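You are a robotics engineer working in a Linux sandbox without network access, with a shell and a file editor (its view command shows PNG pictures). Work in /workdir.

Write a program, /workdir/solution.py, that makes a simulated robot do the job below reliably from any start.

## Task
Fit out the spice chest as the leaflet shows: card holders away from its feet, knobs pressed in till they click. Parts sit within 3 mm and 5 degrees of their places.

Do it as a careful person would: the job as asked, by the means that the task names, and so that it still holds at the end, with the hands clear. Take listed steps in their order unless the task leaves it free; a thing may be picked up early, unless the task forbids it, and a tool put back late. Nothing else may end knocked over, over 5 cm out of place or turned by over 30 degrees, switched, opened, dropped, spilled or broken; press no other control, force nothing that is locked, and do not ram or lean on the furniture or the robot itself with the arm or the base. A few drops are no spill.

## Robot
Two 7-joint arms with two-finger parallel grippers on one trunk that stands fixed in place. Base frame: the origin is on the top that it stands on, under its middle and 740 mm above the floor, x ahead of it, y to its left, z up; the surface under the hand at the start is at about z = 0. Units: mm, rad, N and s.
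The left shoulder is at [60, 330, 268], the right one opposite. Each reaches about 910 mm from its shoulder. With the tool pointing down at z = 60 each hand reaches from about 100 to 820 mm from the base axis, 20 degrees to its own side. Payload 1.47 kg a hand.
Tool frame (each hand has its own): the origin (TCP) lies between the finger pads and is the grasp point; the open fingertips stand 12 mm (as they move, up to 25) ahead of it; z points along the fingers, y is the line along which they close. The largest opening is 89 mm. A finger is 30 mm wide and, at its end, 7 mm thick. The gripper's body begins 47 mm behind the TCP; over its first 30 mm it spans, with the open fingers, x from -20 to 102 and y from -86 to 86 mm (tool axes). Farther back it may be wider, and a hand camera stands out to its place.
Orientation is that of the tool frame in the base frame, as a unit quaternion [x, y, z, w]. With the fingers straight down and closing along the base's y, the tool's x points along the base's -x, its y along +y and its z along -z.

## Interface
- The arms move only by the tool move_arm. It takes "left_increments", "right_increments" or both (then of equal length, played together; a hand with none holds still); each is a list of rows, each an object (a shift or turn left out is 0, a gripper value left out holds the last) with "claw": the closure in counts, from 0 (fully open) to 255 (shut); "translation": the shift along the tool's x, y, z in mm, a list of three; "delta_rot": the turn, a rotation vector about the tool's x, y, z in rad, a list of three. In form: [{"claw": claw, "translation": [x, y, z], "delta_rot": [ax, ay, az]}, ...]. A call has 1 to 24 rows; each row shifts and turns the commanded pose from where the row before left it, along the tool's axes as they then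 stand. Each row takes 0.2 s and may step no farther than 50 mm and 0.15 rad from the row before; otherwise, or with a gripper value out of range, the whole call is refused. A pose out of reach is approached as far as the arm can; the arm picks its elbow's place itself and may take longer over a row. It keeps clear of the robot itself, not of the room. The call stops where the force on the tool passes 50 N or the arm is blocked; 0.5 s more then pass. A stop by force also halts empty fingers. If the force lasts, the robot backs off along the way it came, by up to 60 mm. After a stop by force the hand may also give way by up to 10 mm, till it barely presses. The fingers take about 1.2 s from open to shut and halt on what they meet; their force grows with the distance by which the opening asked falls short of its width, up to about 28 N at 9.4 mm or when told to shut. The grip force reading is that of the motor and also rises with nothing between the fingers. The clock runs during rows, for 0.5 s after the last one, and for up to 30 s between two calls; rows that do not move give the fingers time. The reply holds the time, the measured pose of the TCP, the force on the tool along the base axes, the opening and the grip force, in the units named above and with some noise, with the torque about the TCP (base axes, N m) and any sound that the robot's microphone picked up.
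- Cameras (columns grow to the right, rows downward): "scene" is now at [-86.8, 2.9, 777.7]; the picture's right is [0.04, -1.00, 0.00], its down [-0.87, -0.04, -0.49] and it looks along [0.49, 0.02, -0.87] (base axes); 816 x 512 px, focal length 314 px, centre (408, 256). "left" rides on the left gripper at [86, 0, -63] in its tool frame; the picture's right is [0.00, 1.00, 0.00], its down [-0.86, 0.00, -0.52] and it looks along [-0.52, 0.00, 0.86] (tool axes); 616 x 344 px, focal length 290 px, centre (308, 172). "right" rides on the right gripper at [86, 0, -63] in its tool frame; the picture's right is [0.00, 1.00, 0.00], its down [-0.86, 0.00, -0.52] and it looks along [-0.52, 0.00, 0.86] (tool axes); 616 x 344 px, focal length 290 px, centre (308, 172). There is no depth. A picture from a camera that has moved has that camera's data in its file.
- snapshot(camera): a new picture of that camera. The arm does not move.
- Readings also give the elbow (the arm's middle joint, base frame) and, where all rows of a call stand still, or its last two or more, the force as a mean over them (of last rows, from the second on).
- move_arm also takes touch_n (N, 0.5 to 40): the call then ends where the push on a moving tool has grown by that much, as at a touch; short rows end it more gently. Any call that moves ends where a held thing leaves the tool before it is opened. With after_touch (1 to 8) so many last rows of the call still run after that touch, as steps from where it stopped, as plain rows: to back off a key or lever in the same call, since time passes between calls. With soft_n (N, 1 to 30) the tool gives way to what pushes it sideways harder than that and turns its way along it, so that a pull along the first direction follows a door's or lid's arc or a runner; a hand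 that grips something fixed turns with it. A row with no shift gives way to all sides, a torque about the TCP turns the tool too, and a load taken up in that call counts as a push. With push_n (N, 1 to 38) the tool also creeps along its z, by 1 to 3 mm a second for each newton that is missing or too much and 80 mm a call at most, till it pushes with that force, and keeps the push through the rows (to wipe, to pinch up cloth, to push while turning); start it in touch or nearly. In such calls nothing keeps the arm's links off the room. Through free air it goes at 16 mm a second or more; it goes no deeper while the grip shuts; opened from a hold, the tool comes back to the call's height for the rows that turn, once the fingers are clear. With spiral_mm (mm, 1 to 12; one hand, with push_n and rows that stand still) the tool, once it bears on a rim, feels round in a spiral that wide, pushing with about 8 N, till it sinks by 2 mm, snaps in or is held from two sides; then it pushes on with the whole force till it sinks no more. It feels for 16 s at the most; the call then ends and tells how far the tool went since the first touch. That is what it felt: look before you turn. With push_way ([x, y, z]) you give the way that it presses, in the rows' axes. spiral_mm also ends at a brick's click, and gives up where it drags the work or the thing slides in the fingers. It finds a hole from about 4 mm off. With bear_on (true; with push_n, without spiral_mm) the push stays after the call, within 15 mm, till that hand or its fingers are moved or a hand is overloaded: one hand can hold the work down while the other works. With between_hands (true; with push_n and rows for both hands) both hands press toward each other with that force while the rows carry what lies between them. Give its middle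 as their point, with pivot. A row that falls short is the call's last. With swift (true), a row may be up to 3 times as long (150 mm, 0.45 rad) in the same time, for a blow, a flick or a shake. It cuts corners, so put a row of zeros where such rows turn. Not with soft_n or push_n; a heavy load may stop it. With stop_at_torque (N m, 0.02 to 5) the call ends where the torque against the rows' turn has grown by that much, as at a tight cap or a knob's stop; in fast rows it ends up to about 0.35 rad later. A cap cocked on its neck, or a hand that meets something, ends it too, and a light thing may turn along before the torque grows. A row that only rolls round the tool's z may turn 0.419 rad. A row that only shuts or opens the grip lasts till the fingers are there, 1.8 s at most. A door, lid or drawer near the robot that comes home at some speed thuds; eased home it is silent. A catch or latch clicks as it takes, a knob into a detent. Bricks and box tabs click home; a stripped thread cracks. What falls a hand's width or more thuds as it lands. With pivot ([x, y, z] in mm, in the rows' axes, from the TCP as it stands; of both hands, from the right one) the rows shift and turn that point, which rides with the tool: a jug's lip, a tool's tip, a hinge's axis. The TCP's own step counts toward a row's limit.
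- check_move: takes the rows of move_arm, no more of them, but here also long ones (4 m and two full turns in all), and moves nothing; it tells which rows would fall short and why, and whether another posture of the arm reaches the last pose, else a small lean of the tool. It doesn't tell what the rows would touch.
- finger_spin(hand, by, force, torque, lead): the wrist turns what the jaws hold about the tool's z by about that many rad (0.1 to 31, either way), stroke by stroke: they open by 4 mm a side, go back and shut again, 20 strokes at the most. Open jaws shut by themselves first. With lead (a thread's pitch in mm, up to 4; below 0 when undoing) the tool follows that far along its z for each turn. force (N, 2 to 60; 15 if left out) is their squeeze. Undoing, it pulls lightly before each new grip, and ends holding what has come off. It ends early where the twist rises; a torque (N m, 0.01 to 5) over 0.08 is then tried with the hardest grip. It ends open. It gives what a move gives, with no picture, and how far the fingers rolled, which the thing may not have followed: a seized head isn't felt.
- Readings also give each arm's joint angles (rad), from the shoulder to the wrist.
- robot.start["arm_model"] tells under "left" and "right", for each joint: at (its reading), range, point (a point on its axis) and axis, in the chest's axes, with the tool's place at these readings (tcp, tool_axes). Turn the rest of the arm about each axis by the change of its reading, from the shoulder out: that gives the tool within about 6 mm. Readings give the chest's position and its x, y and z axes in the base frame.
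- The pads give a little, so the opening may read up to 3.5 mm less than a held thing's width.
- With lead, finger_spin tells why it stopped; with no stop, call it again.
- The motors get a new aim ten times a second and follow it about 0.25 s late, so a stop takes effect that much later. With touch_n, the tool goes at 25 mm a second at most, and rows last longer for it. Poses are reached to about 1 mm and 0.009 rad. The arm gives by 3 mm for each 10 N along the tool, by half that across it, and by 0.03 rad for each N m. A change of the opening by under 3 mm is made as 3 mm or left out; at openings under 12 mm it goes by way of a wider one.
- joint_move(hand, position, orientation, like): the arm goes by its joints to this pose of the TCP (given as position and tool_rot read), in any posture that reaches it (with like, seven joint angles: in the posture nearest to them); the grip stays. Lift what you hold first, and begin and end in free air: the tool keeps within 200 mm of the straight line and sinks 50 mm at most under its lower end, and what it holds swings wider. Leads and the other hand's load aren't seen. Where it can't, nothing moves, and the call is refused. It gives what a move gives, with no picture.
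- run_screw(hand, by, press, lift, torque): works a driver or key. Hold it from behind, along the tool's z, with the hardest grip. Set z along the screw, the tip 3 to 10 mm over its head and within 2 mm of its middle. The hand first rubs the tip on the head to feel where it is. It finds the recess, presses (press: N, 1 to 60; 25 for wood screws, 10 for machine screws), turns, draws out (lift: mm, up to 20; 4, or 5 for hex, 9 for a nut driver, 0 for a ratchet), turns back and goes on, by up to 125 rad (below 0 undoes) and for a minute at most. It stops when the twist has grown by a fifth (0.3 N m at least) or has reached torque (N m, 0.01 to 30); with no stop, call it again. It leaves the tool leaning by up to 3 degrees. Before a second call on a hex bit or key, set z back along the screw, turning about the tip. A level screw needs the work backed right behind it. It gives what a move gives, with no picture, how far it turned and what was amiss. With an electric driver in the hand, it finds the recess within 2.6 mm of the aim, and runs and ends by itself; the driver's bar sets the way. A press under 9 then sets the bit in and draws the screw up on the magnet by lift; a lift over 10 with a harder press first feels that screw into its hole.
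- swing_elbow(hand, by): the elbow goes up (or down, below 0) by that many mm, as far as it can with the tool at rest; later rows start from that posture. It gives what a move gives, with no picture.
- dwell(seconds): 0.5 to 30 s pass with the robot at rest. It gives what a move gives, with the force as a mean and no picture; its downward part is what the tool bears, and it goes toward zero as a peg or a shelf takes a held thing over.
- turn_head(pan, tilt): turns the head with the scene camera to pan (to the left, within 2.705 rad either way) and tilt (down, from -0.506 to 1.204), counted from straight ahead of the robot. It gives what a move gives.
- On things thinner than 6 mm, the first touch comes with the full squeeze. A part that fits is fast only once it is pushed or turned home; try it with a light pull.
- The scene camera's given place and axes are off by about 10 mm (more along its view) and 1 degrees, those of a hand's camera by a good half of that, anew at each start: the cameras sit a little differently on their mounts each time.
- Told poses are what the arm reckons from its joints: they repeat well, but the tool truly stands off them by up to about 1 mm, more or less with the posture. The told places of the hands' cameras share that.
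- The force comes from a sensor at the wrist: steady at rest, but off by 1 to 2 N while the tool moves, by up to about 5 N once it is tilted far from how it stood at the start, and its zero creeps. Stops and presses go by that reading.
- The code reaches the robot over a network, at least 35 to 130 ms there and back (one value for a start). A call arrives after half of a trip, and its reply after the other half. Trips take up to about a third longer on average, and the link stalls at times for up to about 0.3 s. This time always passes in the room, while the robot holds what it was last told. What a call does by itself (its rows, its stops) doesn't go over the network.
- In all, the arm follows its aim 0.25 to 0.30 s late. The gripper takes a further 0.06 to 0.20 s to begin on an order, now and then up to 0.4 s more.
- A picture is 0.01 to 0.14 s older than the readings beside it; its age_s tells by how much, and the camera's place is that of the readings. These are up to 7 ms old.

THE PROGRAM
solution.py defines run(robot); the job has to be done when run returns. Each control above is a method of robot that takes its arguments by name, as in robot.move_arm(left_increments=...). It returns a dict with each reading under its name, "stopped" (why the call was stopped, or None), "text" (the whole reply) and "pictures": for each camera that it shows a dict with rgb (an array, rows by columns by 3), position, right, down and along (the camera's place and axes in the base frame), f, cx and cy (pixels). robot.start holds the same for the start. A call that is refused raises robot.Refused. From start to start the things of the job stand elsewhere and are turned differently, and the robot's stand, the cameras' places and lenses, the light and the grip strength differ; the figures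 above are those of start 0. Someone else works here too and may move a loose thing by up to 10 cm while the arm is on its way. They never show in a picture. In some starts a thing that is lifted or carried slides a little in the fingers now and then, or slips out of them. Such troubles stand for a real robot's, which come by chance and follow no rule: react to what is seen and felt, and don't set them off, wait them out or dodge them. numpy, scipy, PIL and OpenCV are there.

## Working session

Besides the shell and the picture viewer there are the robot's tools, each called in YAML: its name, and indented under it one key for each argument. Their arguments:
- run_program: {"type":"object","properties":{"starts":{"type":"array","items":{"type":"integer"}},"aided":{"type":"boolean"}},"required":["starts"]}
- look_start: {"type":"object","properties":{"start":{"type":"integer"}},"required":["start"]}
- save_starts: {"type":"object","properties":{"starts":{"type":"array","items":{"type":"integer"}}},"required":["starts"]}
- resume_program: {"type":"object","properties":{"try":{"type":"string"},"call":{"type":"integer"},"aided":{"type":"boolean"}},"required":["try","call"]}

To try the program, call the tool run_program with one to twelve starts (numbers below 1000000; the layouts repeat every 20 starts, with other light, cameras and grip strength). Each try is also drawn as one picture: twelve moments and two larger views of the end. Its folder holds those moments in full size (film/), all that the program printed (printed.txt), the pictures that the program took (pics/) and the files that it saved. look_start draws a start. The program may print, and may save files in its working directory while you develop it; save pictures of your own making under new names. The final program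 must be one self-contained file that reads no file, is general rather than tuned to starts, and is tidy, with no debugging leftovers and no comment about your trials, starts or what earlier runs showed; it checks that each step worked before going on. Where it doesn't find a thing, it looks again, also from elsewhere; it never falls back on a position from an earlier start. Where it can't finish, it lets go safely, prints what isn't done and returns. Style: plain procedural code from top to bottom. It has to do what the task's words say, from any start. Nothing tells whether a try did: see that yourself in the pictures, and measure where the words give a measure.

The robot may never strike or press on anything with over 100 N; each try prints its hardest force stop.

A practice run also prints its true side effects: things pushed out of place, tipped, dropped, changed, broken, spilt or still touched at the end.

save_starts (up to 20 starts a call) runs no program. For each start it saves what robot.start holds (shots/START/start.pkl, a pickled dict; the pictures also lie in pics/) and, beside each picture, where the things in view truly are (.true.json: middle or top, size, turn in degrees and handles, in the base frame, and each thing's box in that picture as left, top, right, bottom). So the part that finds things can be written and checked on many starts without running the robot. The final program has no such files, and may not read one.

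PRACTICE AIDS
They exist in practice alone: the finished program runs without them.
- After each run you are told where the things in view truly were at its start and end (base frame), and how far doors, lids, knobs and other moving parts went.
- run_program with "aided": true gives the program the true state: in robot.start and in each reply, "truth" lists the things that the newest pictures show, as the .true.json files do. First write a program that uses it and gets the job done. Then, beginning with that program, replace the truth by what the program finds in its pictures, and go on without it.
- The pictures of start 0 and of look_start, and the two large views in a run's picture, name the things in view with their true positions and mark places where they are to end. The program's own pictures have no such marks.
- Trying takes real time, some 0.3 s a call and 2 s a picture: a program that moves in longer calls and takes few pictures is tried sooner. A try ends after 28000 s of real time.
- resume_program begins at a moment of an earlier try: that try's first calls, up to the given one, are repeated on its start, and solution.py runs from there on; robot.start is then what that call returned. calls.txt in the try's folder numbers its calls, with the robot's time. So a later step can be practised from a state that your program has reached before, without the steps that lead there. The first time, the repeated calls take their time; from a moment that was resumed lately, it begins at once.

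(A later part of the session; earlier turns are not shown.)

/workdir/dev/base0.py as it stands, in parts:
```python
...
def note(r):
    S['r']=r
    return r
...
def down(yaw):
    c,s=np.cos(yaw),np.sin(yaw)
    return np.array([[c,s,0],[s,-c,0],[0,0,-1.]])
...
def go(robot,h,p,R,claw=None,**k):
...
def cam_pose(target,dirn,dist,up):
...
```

```bash
cd /workdir; ls -R runs/003_start0; cut -c1-300 runs/003_start0/printed.txt | head -3; cat runs/003_start0/calls.txt | cut -c1-300
```

```text
runs/003_start0:
calls.txt
film
film.png
pics
printed.txt
solution.py

runs/003_start0/film:
00_0s.png
01_0s.png
02_8s.png
03_8s.png
04_8s.png
05_8s.png
06_8s.png
07_8s.png
08_8s.png
09_8s.png
10_8s.png
11_8s.png

runs/003_start0/pics:
000_left.json
000_left.png
000_right.json
000_right.png
000_scene.json
000_scene.png
003_left.json
003_left.png
006_left.json
006_left.png
007_scene.json
007_scene.png
/workdir/runs/003_start0 3.13.15 (main, Aug  5 2026, 12:25:43) [GCC 15.3.0] 2 ['Refused', 'start']
[{'name': 'long divider', 'centre': [714.0, 297.0, 43.0], 'size': [180.0, 6.0, 74.0], 'yaw': -135.0, 'tilt': 0, 'foot_top_z': [6.0, 81.0]}, {'name': 'short divider', 'centre': [622.0, 389.0, 43.0], 'size': [120.0, 6.0, 74.0], 'yaw': -135.0, 'tilt': 0, 'foot_top_z': [6.0, 81.0]}, {'name': 'short divi
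right go [ 300 -330  330] err [ 0.7 -0.5  1.5] [-0.    -0.002 -0.002] None [0.586, -0.902, -0.346, 2.396, -0.271, 1.613, -2.784] 2.6 []
1 2.6 s move_arm
2 4.4 s move_arm
3 4.5 s snapshot
4 8.1 s move_arm
5 8.2 s snapshot
6 8.3 s snapshot
```

View /workdir/runs/003_start0/film.png

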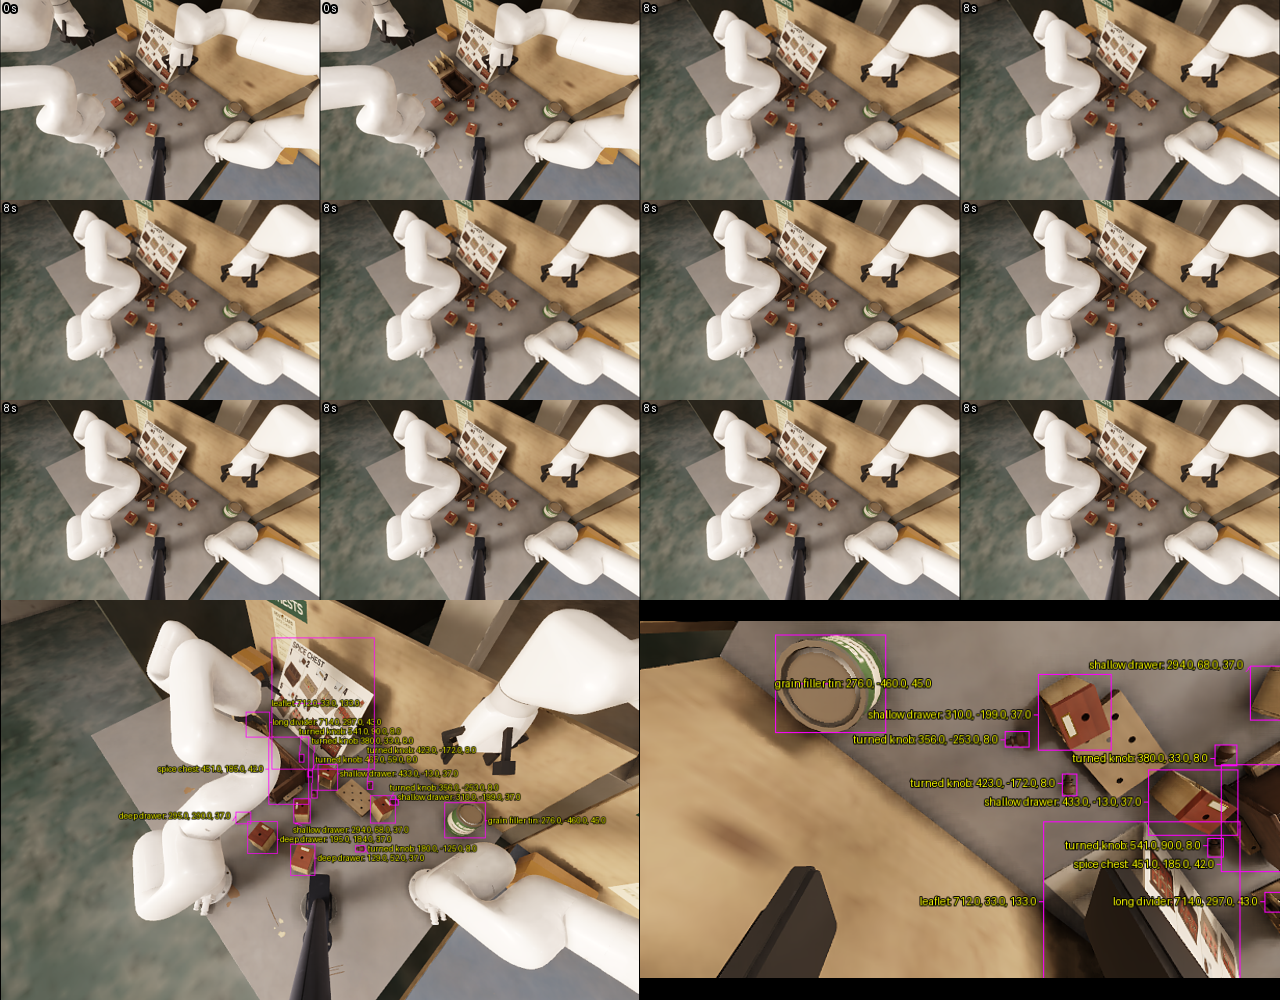

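View /workdir/runs/003_start0/pics/003_left.png

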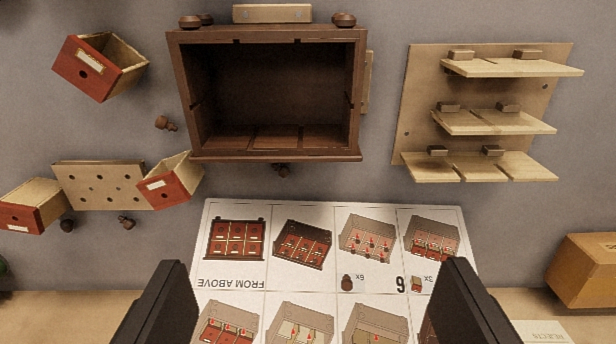

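```bash
cd /workdir; cat dev/base0.py > solution.py; cat >> solution.py <<'EOF'
def run(robot):
    note(robot.start)
    go(robot,'right',[300,-330,330],down(np.pi))
    n=np.array([-0.743,0.669,0]); n=np.array([-0.669,0.743,0])
    t=np.array([-0.743,-0.669,0])
    c=np.array([695,50,135.])
    go(robot,'left',[480,215,330],down(np.radians(135)))
    d=-n*0.8+np.array([0,0,-0.6])
    for off,dist in [((0,0),300),((-90,60),190),((90,60),190),((-90,-50),190),((90,-50),190)]:
        upv=np.array([0,0,0.9])-n*0.43
        p,R=cam_pose(c+t*off[0]+upv*off[1],d,dist,[0,0,-1])
        go(robot,'left',p,R)
        robot.snapshot(camera='left')
EOF
```

```text
(no output)
```

run_program:
  starts: [0]

```text
start 0: the program ran to its end; ended at 14 s after 12 calls; force stops 0; side effects: none; picture: runs/004_start0/film.png
truly, at the start (base frame, mm): long divider middle [714.0, 297.0, 43.0], turned -135.0 degrees; short divider middle [622.0, 389.0, 43.0], turned -135.0 degrees; short divider middle [668.0, 343.0, 43.0], turned -135.0 degrees; deep drawer middle [295.0, 290.0, 37.0], turned -136.0 degrees; deep drawer middle [195.0, 184.0, 37.0], turned -120.0 degrees; deep drawer middle [129.0, 52.0, 37.0], turned -106.0 degrees; shallow drawer middle [310.0, -199.0, 37.0], turned -149.0 degrees; shallow drawer middle [294.0, 68.0, 37.0], turned 0.0 degrees; shallow drawer middle [433.0, -13.0, 37.0], turned 65.0 degrees; turned knob middle [541.0, 90.0, 8.0], turned 148.0 degrees; turned knob middle [356.0, -253.0, 8.0], turned -22.0 degrees; turned knob middle [180.0, -125.0, 8.0], turned 42.0 degrees; turned knob middle [465.0, 59.0, 8.0], turned 165.0 degrees; turned knob middle [423.0, -172.0, 8.0], turned -123.0 degrees; turned knob middle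 [380.0, 33.0, 8.0], turned 55.0 degrees; spice chest middle [451.0, 185.0, 42.0], turned -135.0 degrees
truly, at the end (base frame, mm): long divider middle [714.0, 297.0, 43.0], turned -135.0 degrees; short divider middle [622.0, 389.0, 43.0], turned -135.0 degrees; short divider middle [668.0, 343.0, 43.0], turned -135.0 degrees; deep drawer middle [295.0, 290.0, 37.0], turned -136.0 degrees; deep drawer middle [195.0, 184.0, 37.0], turned -120.0 degrees; deep drawer middle [129.0, 52.0, 37.0], turned -106.0 degrees; shallow drawer middle [310.0, -199.0, 37.0], turned -149.0 degrees; shallow drawer middle [294.0, 68.0, 37.0], turned 0.0 degrees; shallow drawer middle [433.0, -13.0, 37.0], turned 65.0 degrees; turned knob middle [541.0, 90.0, 8.0], turned 148.0 degrees; turned knob middle [356.0, -253.0, 8.0], turned -22.0 degrees; turned knob middle [180.0, -125.0, 8.0], turned 42.0 degrees; turned knob middle [465.0, 59.0, 8.0], turned 165.0 degrees; turned knob middle [423.0, -172.0, 8.0], turned -123.0 degrees; turned knob middle [380.0, 33.0, 8.0], turned 55.0 degrees; leaflet middle [712.0, 33.0, 133.0], turned -138.0 degrees
right go [ 300 -330  330] err [ 0.3 -0.7  0.3] [-0.    -0.002 -0.002] None [0.586, -0.904, -0.346, 2.402, -0.272, 1.613, -2.786] 2.6 []
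left go [480 215 330] err [-0.1  0.1  0.4] [-0.001  0.003 -0.007] None [-0.918, -0.318, 1.018, 1.897, 0.274, 1.424, 2.384] 4.4 []
left go [603.5 151.6 288.5] err [0.5 1.1 0.2] [0.008 0.002 0.011] None [-0.853, 0.197, 1.182, 1.883, 0.005, 0.855, 2.601] 5.8 []
left go [746.5 127.3 276.5] err [ 0.1 -0.8 -0.1] [-0.007 -0.006 -0.   ] None [-0.262, 0.775, 0.841, 1.131, -0.405, 1.091, 2.745] 7.7 []
left go [612.8   6.8 276.5] err [-0.2  1.9  1.3] [-0.     0.002 -0.006] None [-0.274, 0.433, 0.92, 1.646, -0.3, 0.866, 2.988] 10.0 []
left go [714.9 162.4 177.5] err [ 1.  -0.2  1.1] [-0.003 -0.001  0.   ] None [-0.422, 0.695, 0.803, 1.553, -0.358, 0.768, 2.698] 11.8 []
left go [581.1  42.  177.5] err [-1.5 -0.6 -1.6] [ 0.001 -0.003  0.001] None [-0.276, 0.351, 0.796, 2.009, -0.213, 0.531, 2.915] 14.3 []
```

```bash
cd /workdir; ls runs/004_start0/pics; python3 -c "
from PIL import Image
import glob
fs=sorted(glob.glob('runs/004_start0/pics/0*_left.png'))[1:]
ims=[Image.open(f).rotate(180) for f in fs]
ims[0].resize((1232,688),Image.LANCZOS).save('pics/leaf0.png')
W=Image.new('RGB',(1848,1032))
for i,im in enumerate(ims[1:]): W.paste(im.resize((924,516),Image.LANCZOS),((i%2)*924,(i//2)*516))
W.save('pics/leaf1.png')
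"
```

```text
000_left.json
000_left.png
000_right.json
000_right.png
000_scene.json
000_scene.png
005_left.json
005_left.png
007_left.json
007_left.png
009_left.json
009_left.png
012_left.json
012_left.png
014_left.json
014_left.png
```

View /workdir/pics/leaf0.png

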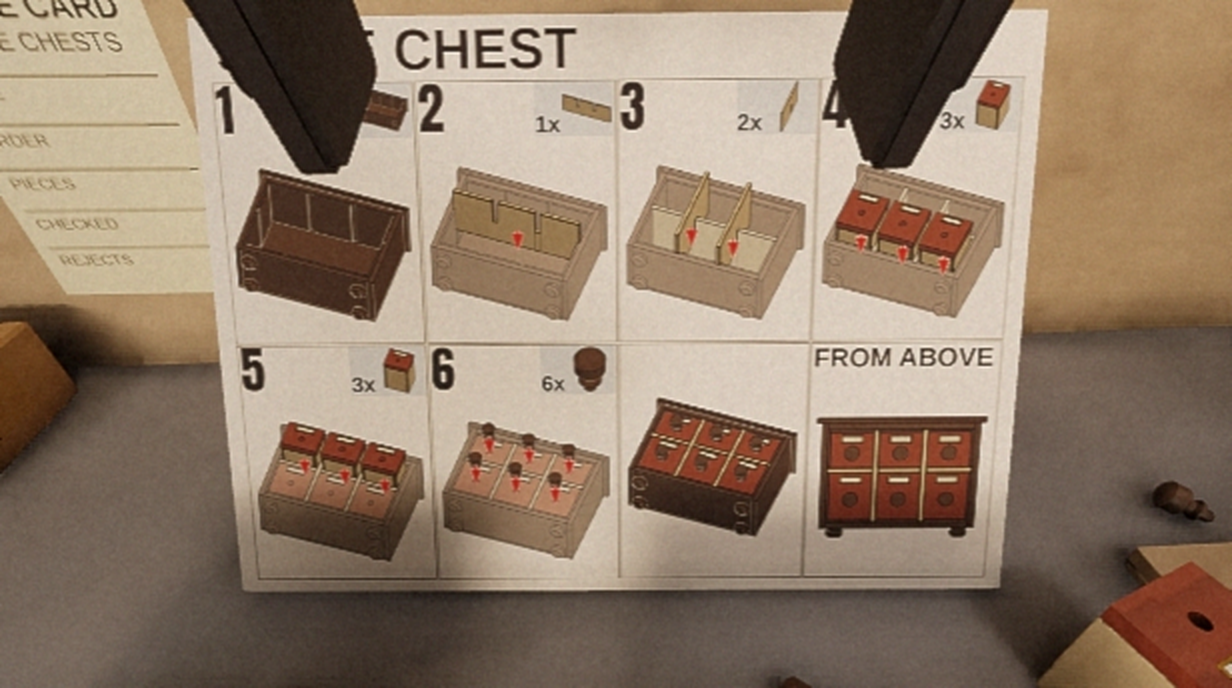

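View /workdir/pics/leaf1.png

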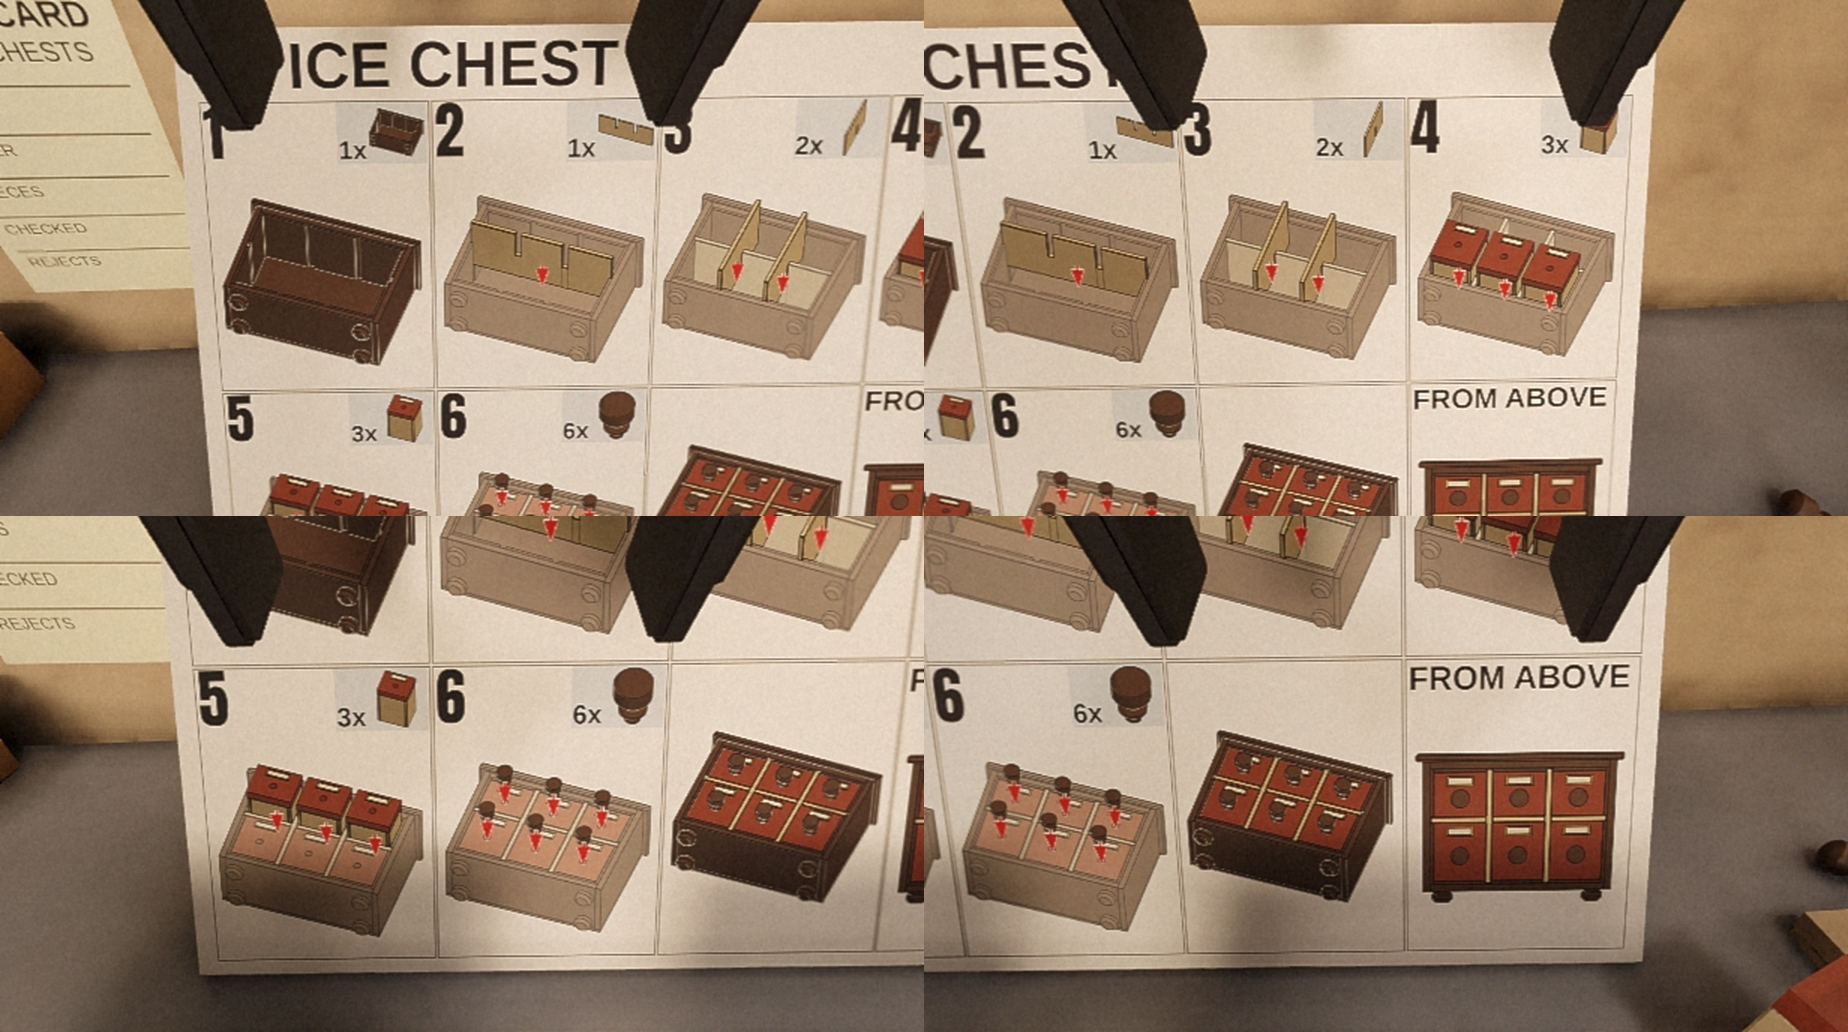

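```bash
cd /workdir; cat dev/base0.py > solution.py; cat >> solution.py <<'EOF'
def run(robot):
    note(robot.start)
    ex=np.array([-0.7071,-0.7071,0]); ey=np.array([0.7071,-0.7071,0]); ez=np.array([0,0,1.])
    c=np.array([451,185,0.])
    def W(x,y,z): return c+ex*x+ey*y+ez*z
    go(robot,'right',[300,-330,330],down(np.pi))
    go(robot,'left',[480,215,330],down(np.radians(135)))
    def look(h,t,d,dist,up):
        p,R=cam_pose(t,d,dist,up)
        go(robot,h,p,R); robot.snapshot(camera=h)
    look('left',W(0,0,84),-ez,170,-ey)
    look('left',W(0,0,84),-ez+0.6*ey,190,-ey)
    look('left',W(-60,0,84),-ez,130,-ey)
    look('left',W(60,0,84),-ez,130,-ey)
    look('left',W(-265,40,80),-ez,180,-ey)
    look('left',W(-265,40,60),-ez+0.7*ey,200,-ey)
    look('left',W(-265,-30,40),-ez+1.2*ey,170,-ey)
    go(robot,'left',[480,400,330],down(np.radians(135)))
    look('left',np.array([295,290,75]),-ez,130,-ey)
    look('left',np.array([295,290,50]),-ez+0.8*ey,150,-ey)
    go(robot,'left',[380,400,330],down(np.radians(135)))
    X=np.array([1.,0,0])
    go(robot,'right',[300,-150,300],down(np.pi))
    look('right',np.array([350,-110,10]),-ez,200,-X)
    look('right',np.array([180,-125,8]),-ez,125,-X)
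    look('right',np.array([180,-125,8]),-ez+X*0.6,125,-X)
    look('right',np.array([423,-172,8]),-ez,150,-X)
    look('right',np.array([294,68,50]),-ez+X*0.6,160,-X)
EOF
```

```text
(no output)
```

run_program:
  starts: [0]

```text
start 0: the program ran to its end; ended at 39 s after 33 calls; force stops 0; side effects: none; picture: runs/005_start0/film.png
truly, at the start (base frame, mm): long divider middle [714.0, 297.0, 43.0], turned -135.0 degrees; short divider middle [622.0, 389.0, 43.0], turned -135.0 degrees; short divider middle [668.0, 343.0, 43.0], turned -135.0 degrees; deep drawer middle [295.0, 290.0, 37.0], turned -136.0 degrees; deep drawer middle [195.0, 184.0, 37.0], turned -120.0 degrees; deep drawer middle [129.0, 52.0, 37.0], turned -106.0 degrees; shallow drawer middle [310.0, -199.0, 37.0], turned -149.0 degrees; shallow drawer middle [294.0, 68.0, 37.0], turned 0.0 degrees; shallow drawer middle [433.0, -13.0, 37.0], turned 65.0 degrees; turned knob middle [541.0, 90.0, 8.0], turned 148.0 degrees; turned knob middle [356.0, -253.0, 8.0], turned -22.0 degrees; turned knob middle [180.0, -125.0, 8.0], turned 42.0 degrees; turned knob middle [465.0, 59.0, 8.0], turned 165.0 degrees; turned knob middle [423.0, -172.0, 8.0], turned -123.0 degrees; turned knob middle [380.0, 33.0, 8.0], turned 55.0 degrees; spice chest middle [451.0, 185.0, 42.0], turned -135.0 degrees
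truly, at the end (base frame, mm): long divider middle [714.0, 297.0, 43.0], turned -135.0 degrees; short divider middle [622.0, 389.0, 43.0], turned -135.0 degrees; short divider middle [668.0, 343.0, 43.0], turned -135.0 degrees; deep drawer middle [295.0, 290.0, 37.0], turned -136.0 degrees; deep drawer middle [195.0, 184.0, 37.0], turned -120.0 degrees; deep drawer middle [129.0, 52.0, 37.0], turned -106.0 degrees; shallow drawer middle [270.0, -232.0, 23.0], turned -179.0 degrees; shallow drawer middle [294.0, 68.0, 37.0], turned 0.0 degrees; shallow drawer middle [429.0, -2.0, 37.0], turned 44.0 degrees; turned knob middle [356.0, -253.0, 8.0], turned -22.0 degrees; turned knob middle [180.0, -125.0, 8.0], turned 42.0 degrees; turned knob middle [465.0, 59.0, 8.0], turned 165.0 degrees; turned knob middle [423.0, -172.0, 8.0], turned -123.0 degrees; turned knob middle [380.0, 33.0, 8.0], turned 55.0 degrees; spice chest middle [451.0, 185.0, 42.0], turned -135.0 degrees; leaflet middle [731.0, 41.0, 133.0], turned -136.0 degrees
 None [0.586, -0.902, -0.346, 2.396, -0.271, 1.613, -2.784] 2.6 []
left go [480 215 330] err [ 0.2  0.  -0.1] [ 0.001  0.002 -0.   ] None [-0.92, -0.318, 1.019, 1.899, 0.274, 1.421, 2.391] 4.4 []
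left go [479.8 156.2 155.5] err [ 0.2 -0.2 -0.5] [0.003 0.003 0.   ] None [-0.012, 0.529, 0.614, 1.632, -0.384, 1.635, 3.061] 6.1 []
left go [442.4 193.6 183.4] err [-0.4  0.5 -0.3] [-0.    -0.006  0.001] None [-0.291, -0.195, 0.614, 2.347, 0.133, 0.96, 2.595] 7.7 []
left go [522.3 198.6 115.5] err [ 0.4 -2.   1.5] [-0.004  0.001  0.   ] None [-0.052, 0.642, 0.567, 1.564, -0.464, 1.587, 2.993] 9.2 []
left go [437.4 113.7 115.5] err [-0.6  1.2 -0.5] [ 0.     0.002 -0.001] None [0.33, 0.463, 0.29, 1.77, -0.209, 1.478, 3.06] 10.7 []
left go [695.5 315.3 161.5] err [-33.6 -24.5  -6.9] [ 0.001 -0.    -0.002] None [0.195, 1.192, 0.019, 0.403, -0.339, 1.997, 2.491] 13.2 []
left go [649.1 361.6 166.5] err [-0.6 -0.8  0.3] [ 0.001 -0.001 -0.003] None [-0.14, 0.421, 0.084, 1.674, 0.014, 1.004, 2.283] 15.3 []
left go [596.8 414.  117.1] err [ 0.2 -0.7  1.7] [0.001 0.001 0.005] None [-0.379, 0.284, 0.157, 2.08, 0.398, 0.641, 1.826] 17.3 []
left go [480 400 330] err [ 0.1  0.8 -0.7] [-0.006 -0.008 -0.   ] None [-0.316, -0.188, 0.131, 1.951, 0.031, 1.37, 2.162] 19.2 []
left go [323.8 261.2 106.5] err [-2.3  0.7  1.2] [ 0.008  0.008 -0.005] None [-0.119, -0.052, 0.531, 2.47, -0.183, 1.244, 2.862] 21.3 []
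left go [294.8 290.2 115.7] err [ 0.6  0.6 -0.4] [-0.003  0.     0.004] None [-0.037, -0.822, 0.185, 3.058, 0.302, 0.82, 2.257] 23.8 []
left go [380 400 330] err [-0.7  1.4 -0.9] [-0.003 -0.001  0.001] None [-0.262, -0.517, 0.03, 2.232, 0.019, 1.424, 2.119] 25.7 []
right go [ 300 -150  300] err [-1.2 -1.  -0.1] [-0.    -0.002 -0.002] None [0.75, -0.628, -0.08, 2.389, -0.049, 1.377, -2.445] 28.1 []
right go [ 390.8 -110.   111.5] err [-1.1  0.8  0. ] [ 0.002  0.005 -0.001] None [0.702, 0.312, -0.265, 2.002, 0.307, 1.361, -2.859] 30.5 []
right go [ 220.8 -125.    34.5] err [ 1.   0.  -0.4] [-0.    -0.001  0.006] None [0.801, 0.07, -0.133, 2.621, 0.415, 0.941, -2.812] 33.1 []
right go [ 201.3 -125.    51.7] err [-0.4 -0.2 -0.6] [-0.004 -0.004 -0.006] None [0.85, -0.387, 0.154, 3.014, 0.119, 0.517, -2.248] 34.7 []
right go [ 463.8 -172.    59.5] err [-0.1  0.  -1.1] [-0.     0.007  0.006] None [0.522, 0.548, -0.262, 1.817, 0.274, 1.349, -3.025] 36.8 []
right go [297.3  68.  123.7] err [1.1 1.6 0.5] [ 0.004  0.002 -0.002] None [1.019, 0.126, 0.01, 2.21, 0.009, 0.806, -2.115] 39.1 []
```

```bash
cd /workdir; ls runs/005_start0/pics | grep png | tr '\n' ' '; cat > dev/mont.py <<'EOF'
import sys
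from PIL import Image, ImageDraw
def mont(fs,out,scale=1.5,cols=2):
    ims=[Image.open(f).convert('RGB') if isinstance(f,str) else Image.fromarray(f) for f in fs]
    w,h=int(max(i.width for i in ims)*scale),int(max(i.height for i in ims)*scale)
    W=Image.new('RGB',(w*cols,h*((len(ims)+cols-1)//cols)))
    for i,im in enumerate(ims):
        W.paste(im.resize((int(im.width*scale),int(im.height*scale)),Image.LANCZOS),((i%cols)*w,(i//cols)*h))
        if isinstance(fs[i],str): ImageDraw.Draw(W).text(((i%cols)*w+3,(i//cols)*h+3),fs[i].split('/')[-1],fill=(255,255,0))
    W.save(out)
if __name__=='__main__':
    mont(sys.argv[4:],sys.argv[1],float(sys.argv[2]),int(sys.argv[3]))
EOF
F=($(ls runs/005_start0/pics/*.png | tail -n +4)); python3 dev/mont.py pics/a.png 1.5 2 ${F[@]:0:4}; python3 dev/mont.py pics/b.png 1.5 2 ${F[@]:4:5};  python3 dev/mont.py pics/c.png 1.5 2 ${F[@]:9:6}
```

```text
000_left.png 000_right.png 000_scene.png 005_left.png 007_left.png 009_left.png 011_left.png 014_left.png 016_left.png 018_left.png 022_left.png 024_left.png 029_right.png 032_right.png 034_right.png 036_right.png 039_right.png 
```

View /workdir/pics/a.png

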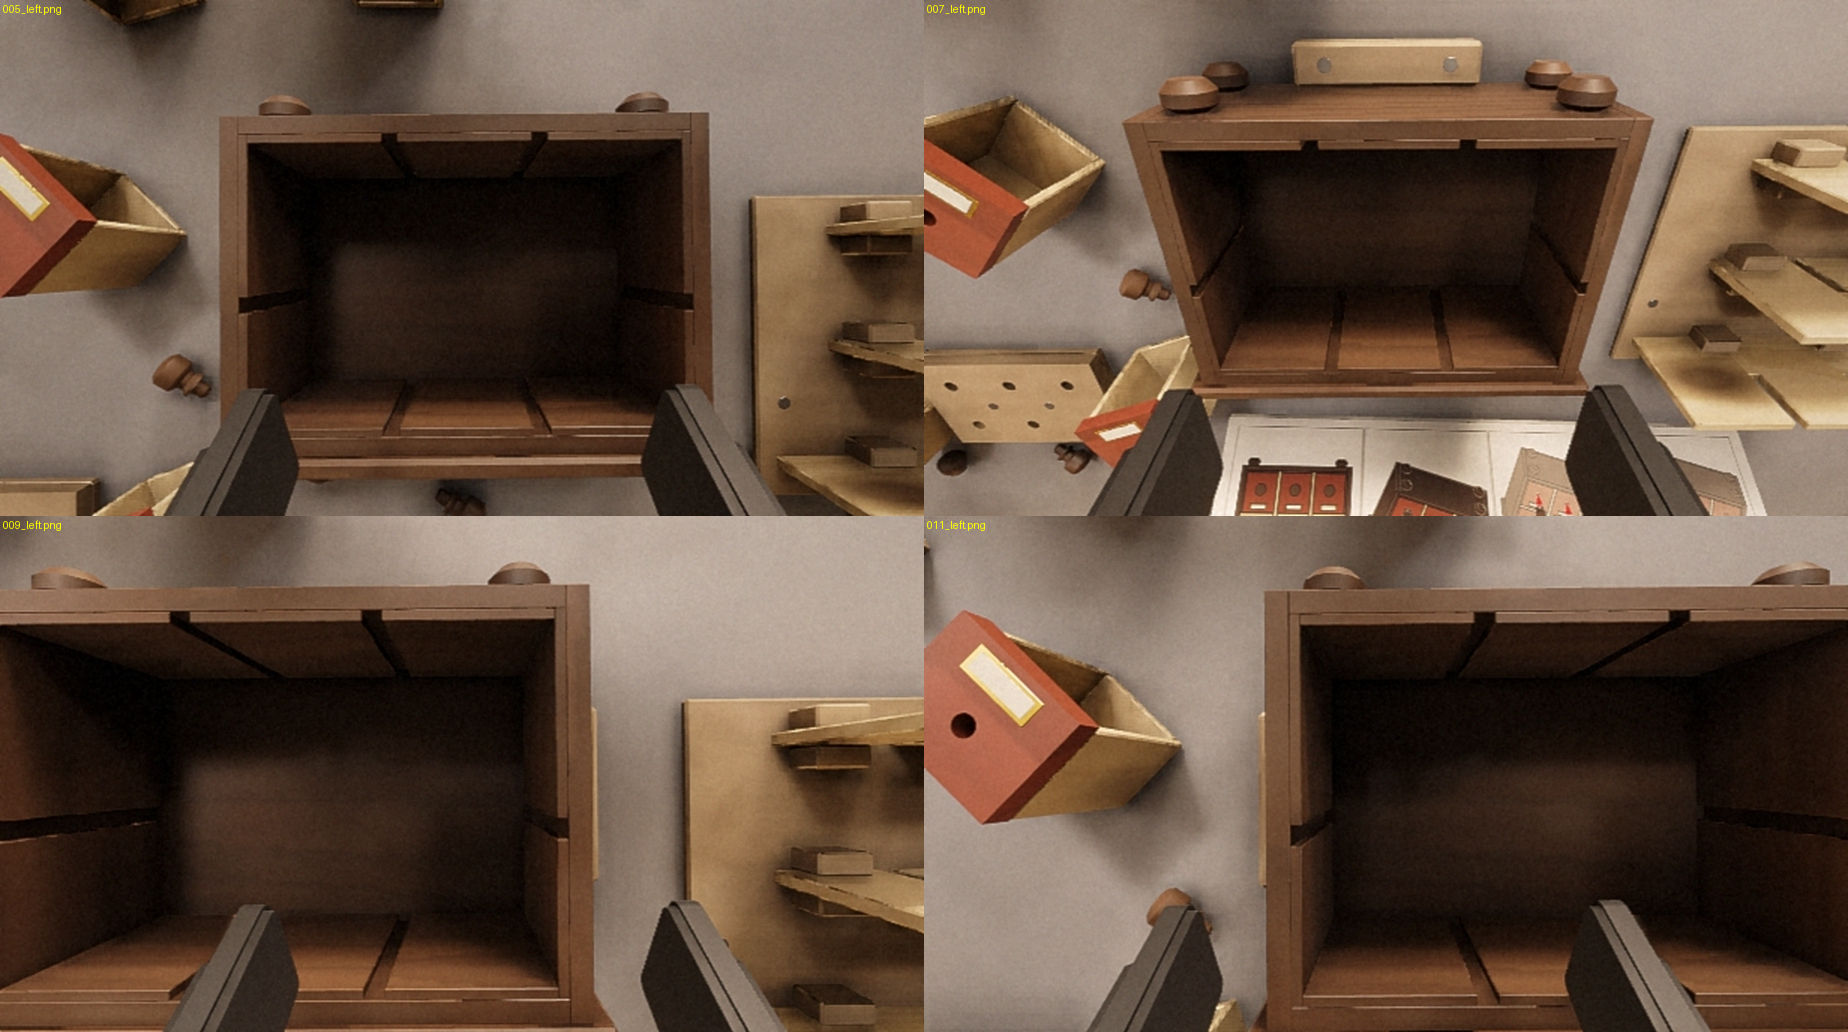

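View /workdir/pics/b.png

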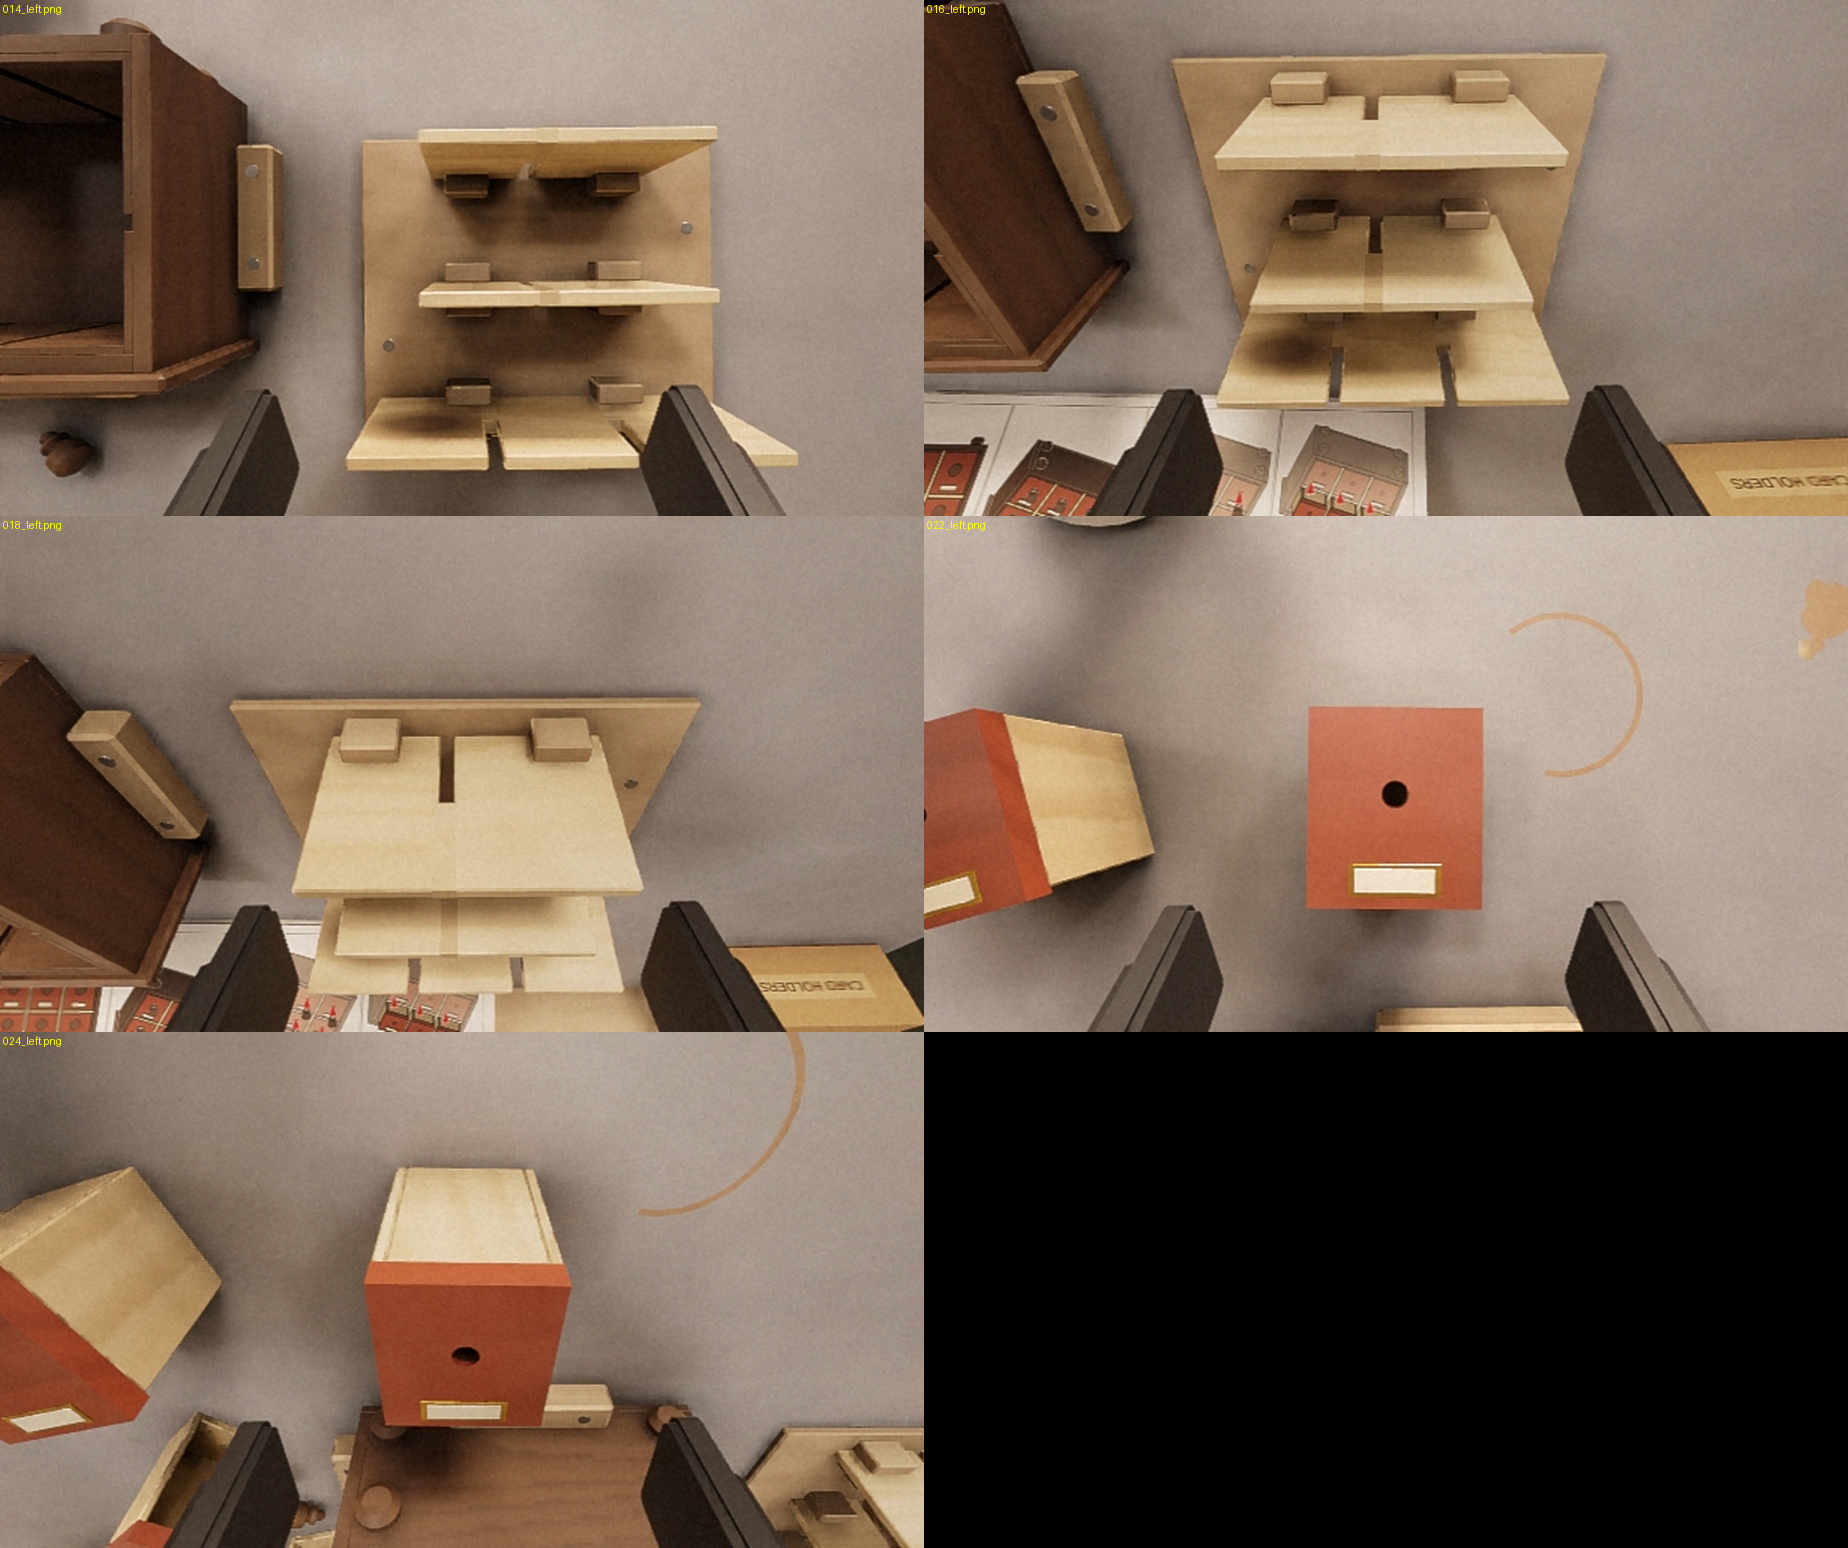

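View /workdir/pics/c.png

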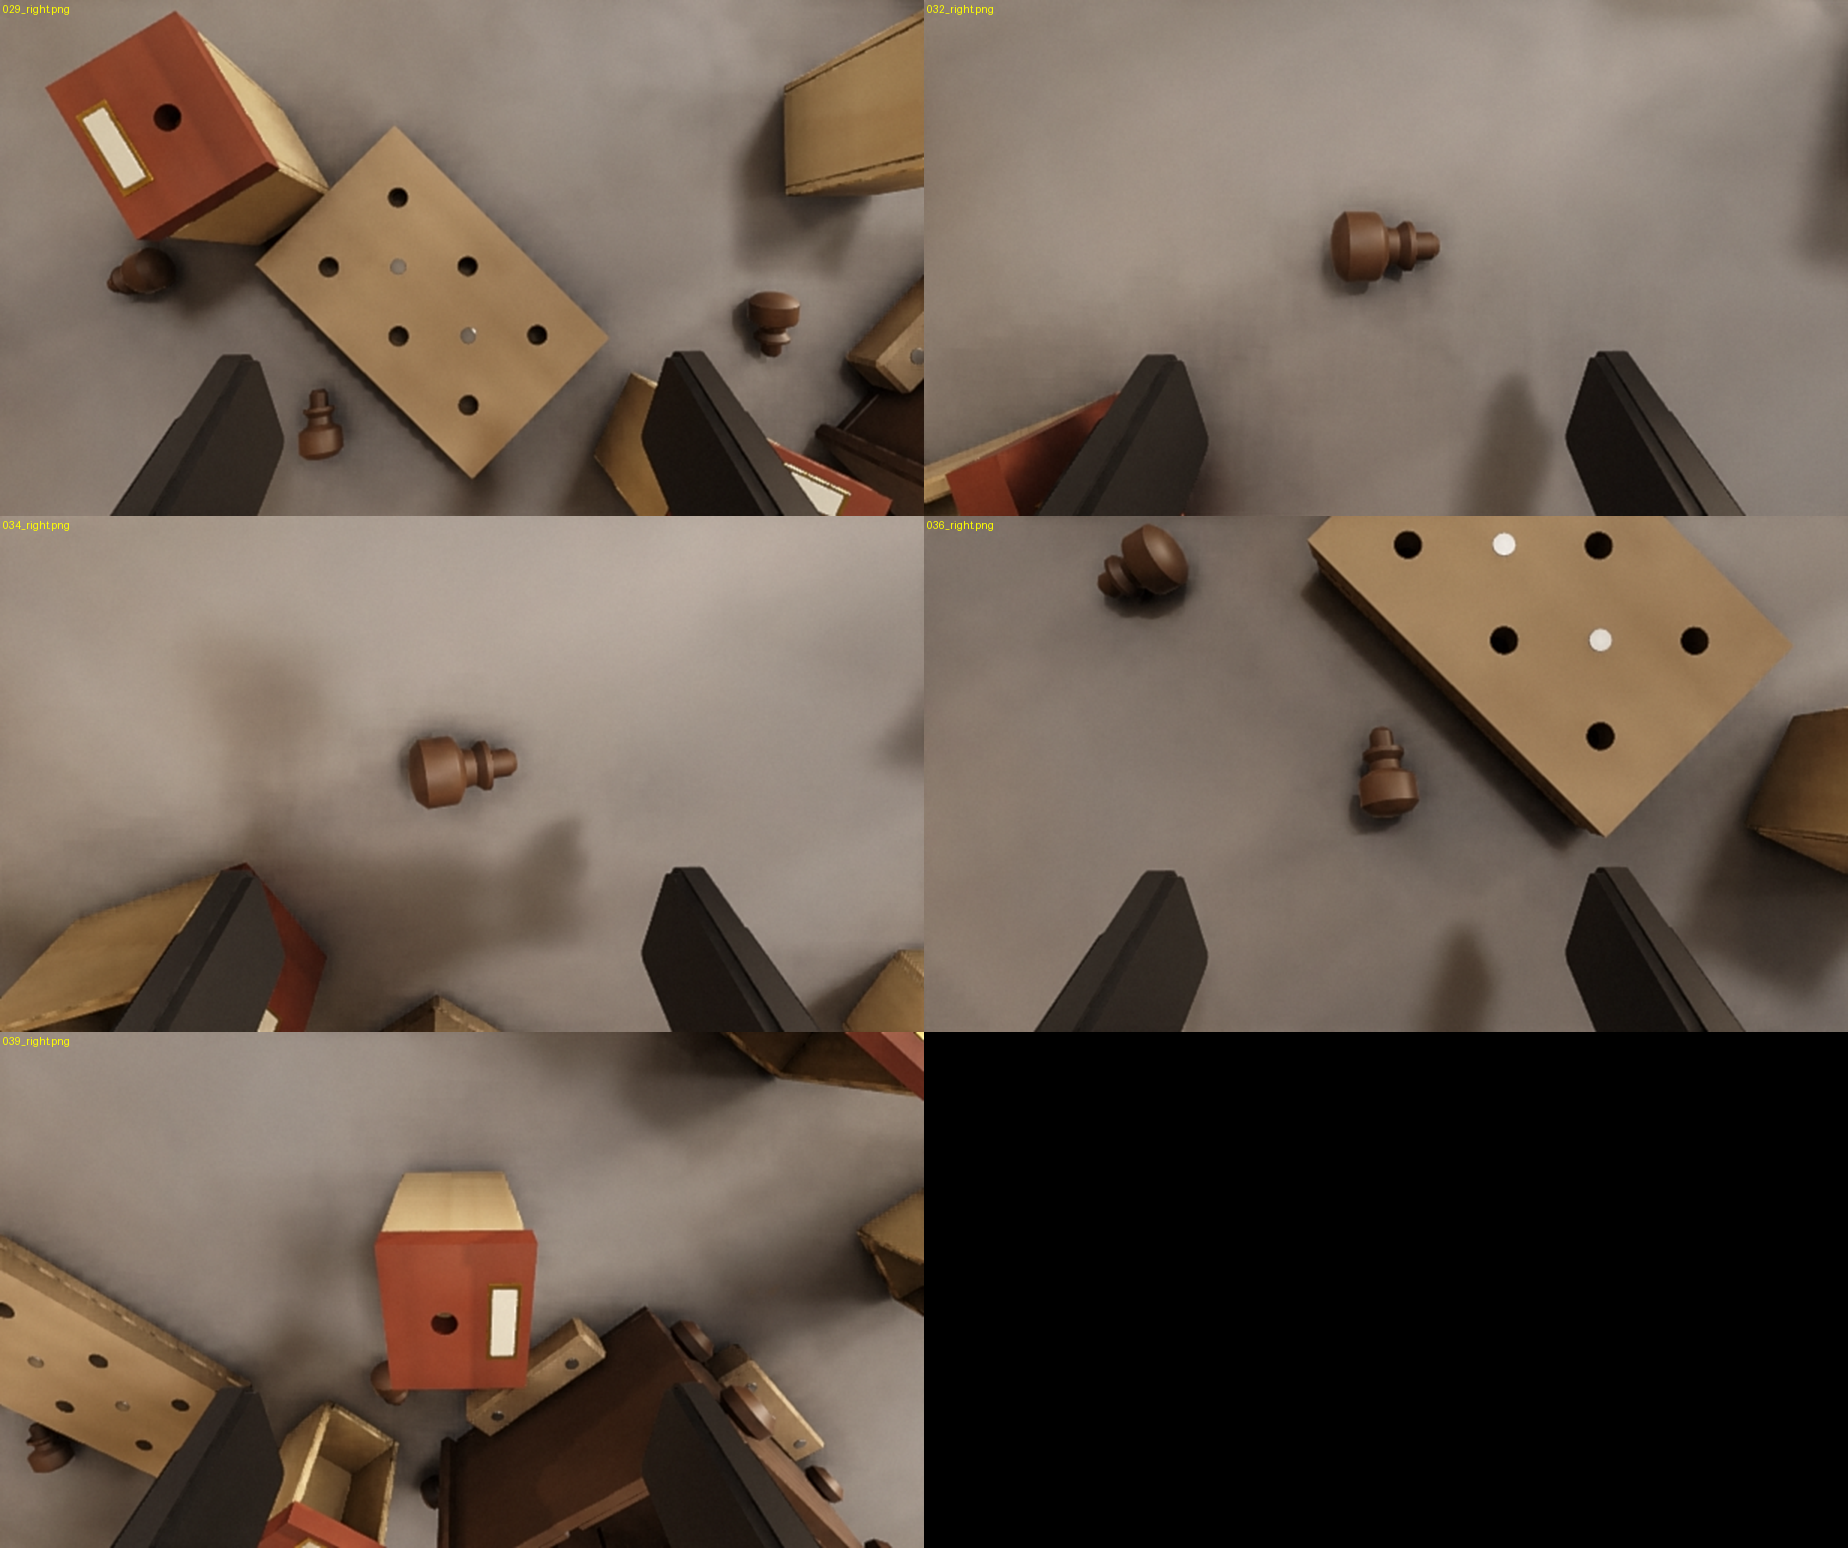

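```bash
cd /workdir; python3 -c "
from PIL import Image
a=Image.open('runs/005_start0/pics/009_left.png').crop((200,20,420,130)).resize((880,440),Image.NEAREST)
b=Image.open('runs/005_start0/pics/032_right.png').crop((255,130,365,200)).resize((880,560),Image.BICUBIC)
c=Image.open('runs/005_start0/pics/032_right.png').crop((400,220,620,344)).point(lambda v:min(255,v*2.2)).resize((880,496),Image.BICUBIC)
d=Image.open('runs/005_start0/pics/022_left.png').crop((240,115,390,270)).resize((500,516),Image.BICUBIC)
W=Image.new('RGB',(1760,1060));W.paste(a,(0,0));W.paste(b,(880,0));W.paste(c,(0,560));W.paste(d,(880,560));W.save('pics/a.png')"
```

```text
(no output)
```

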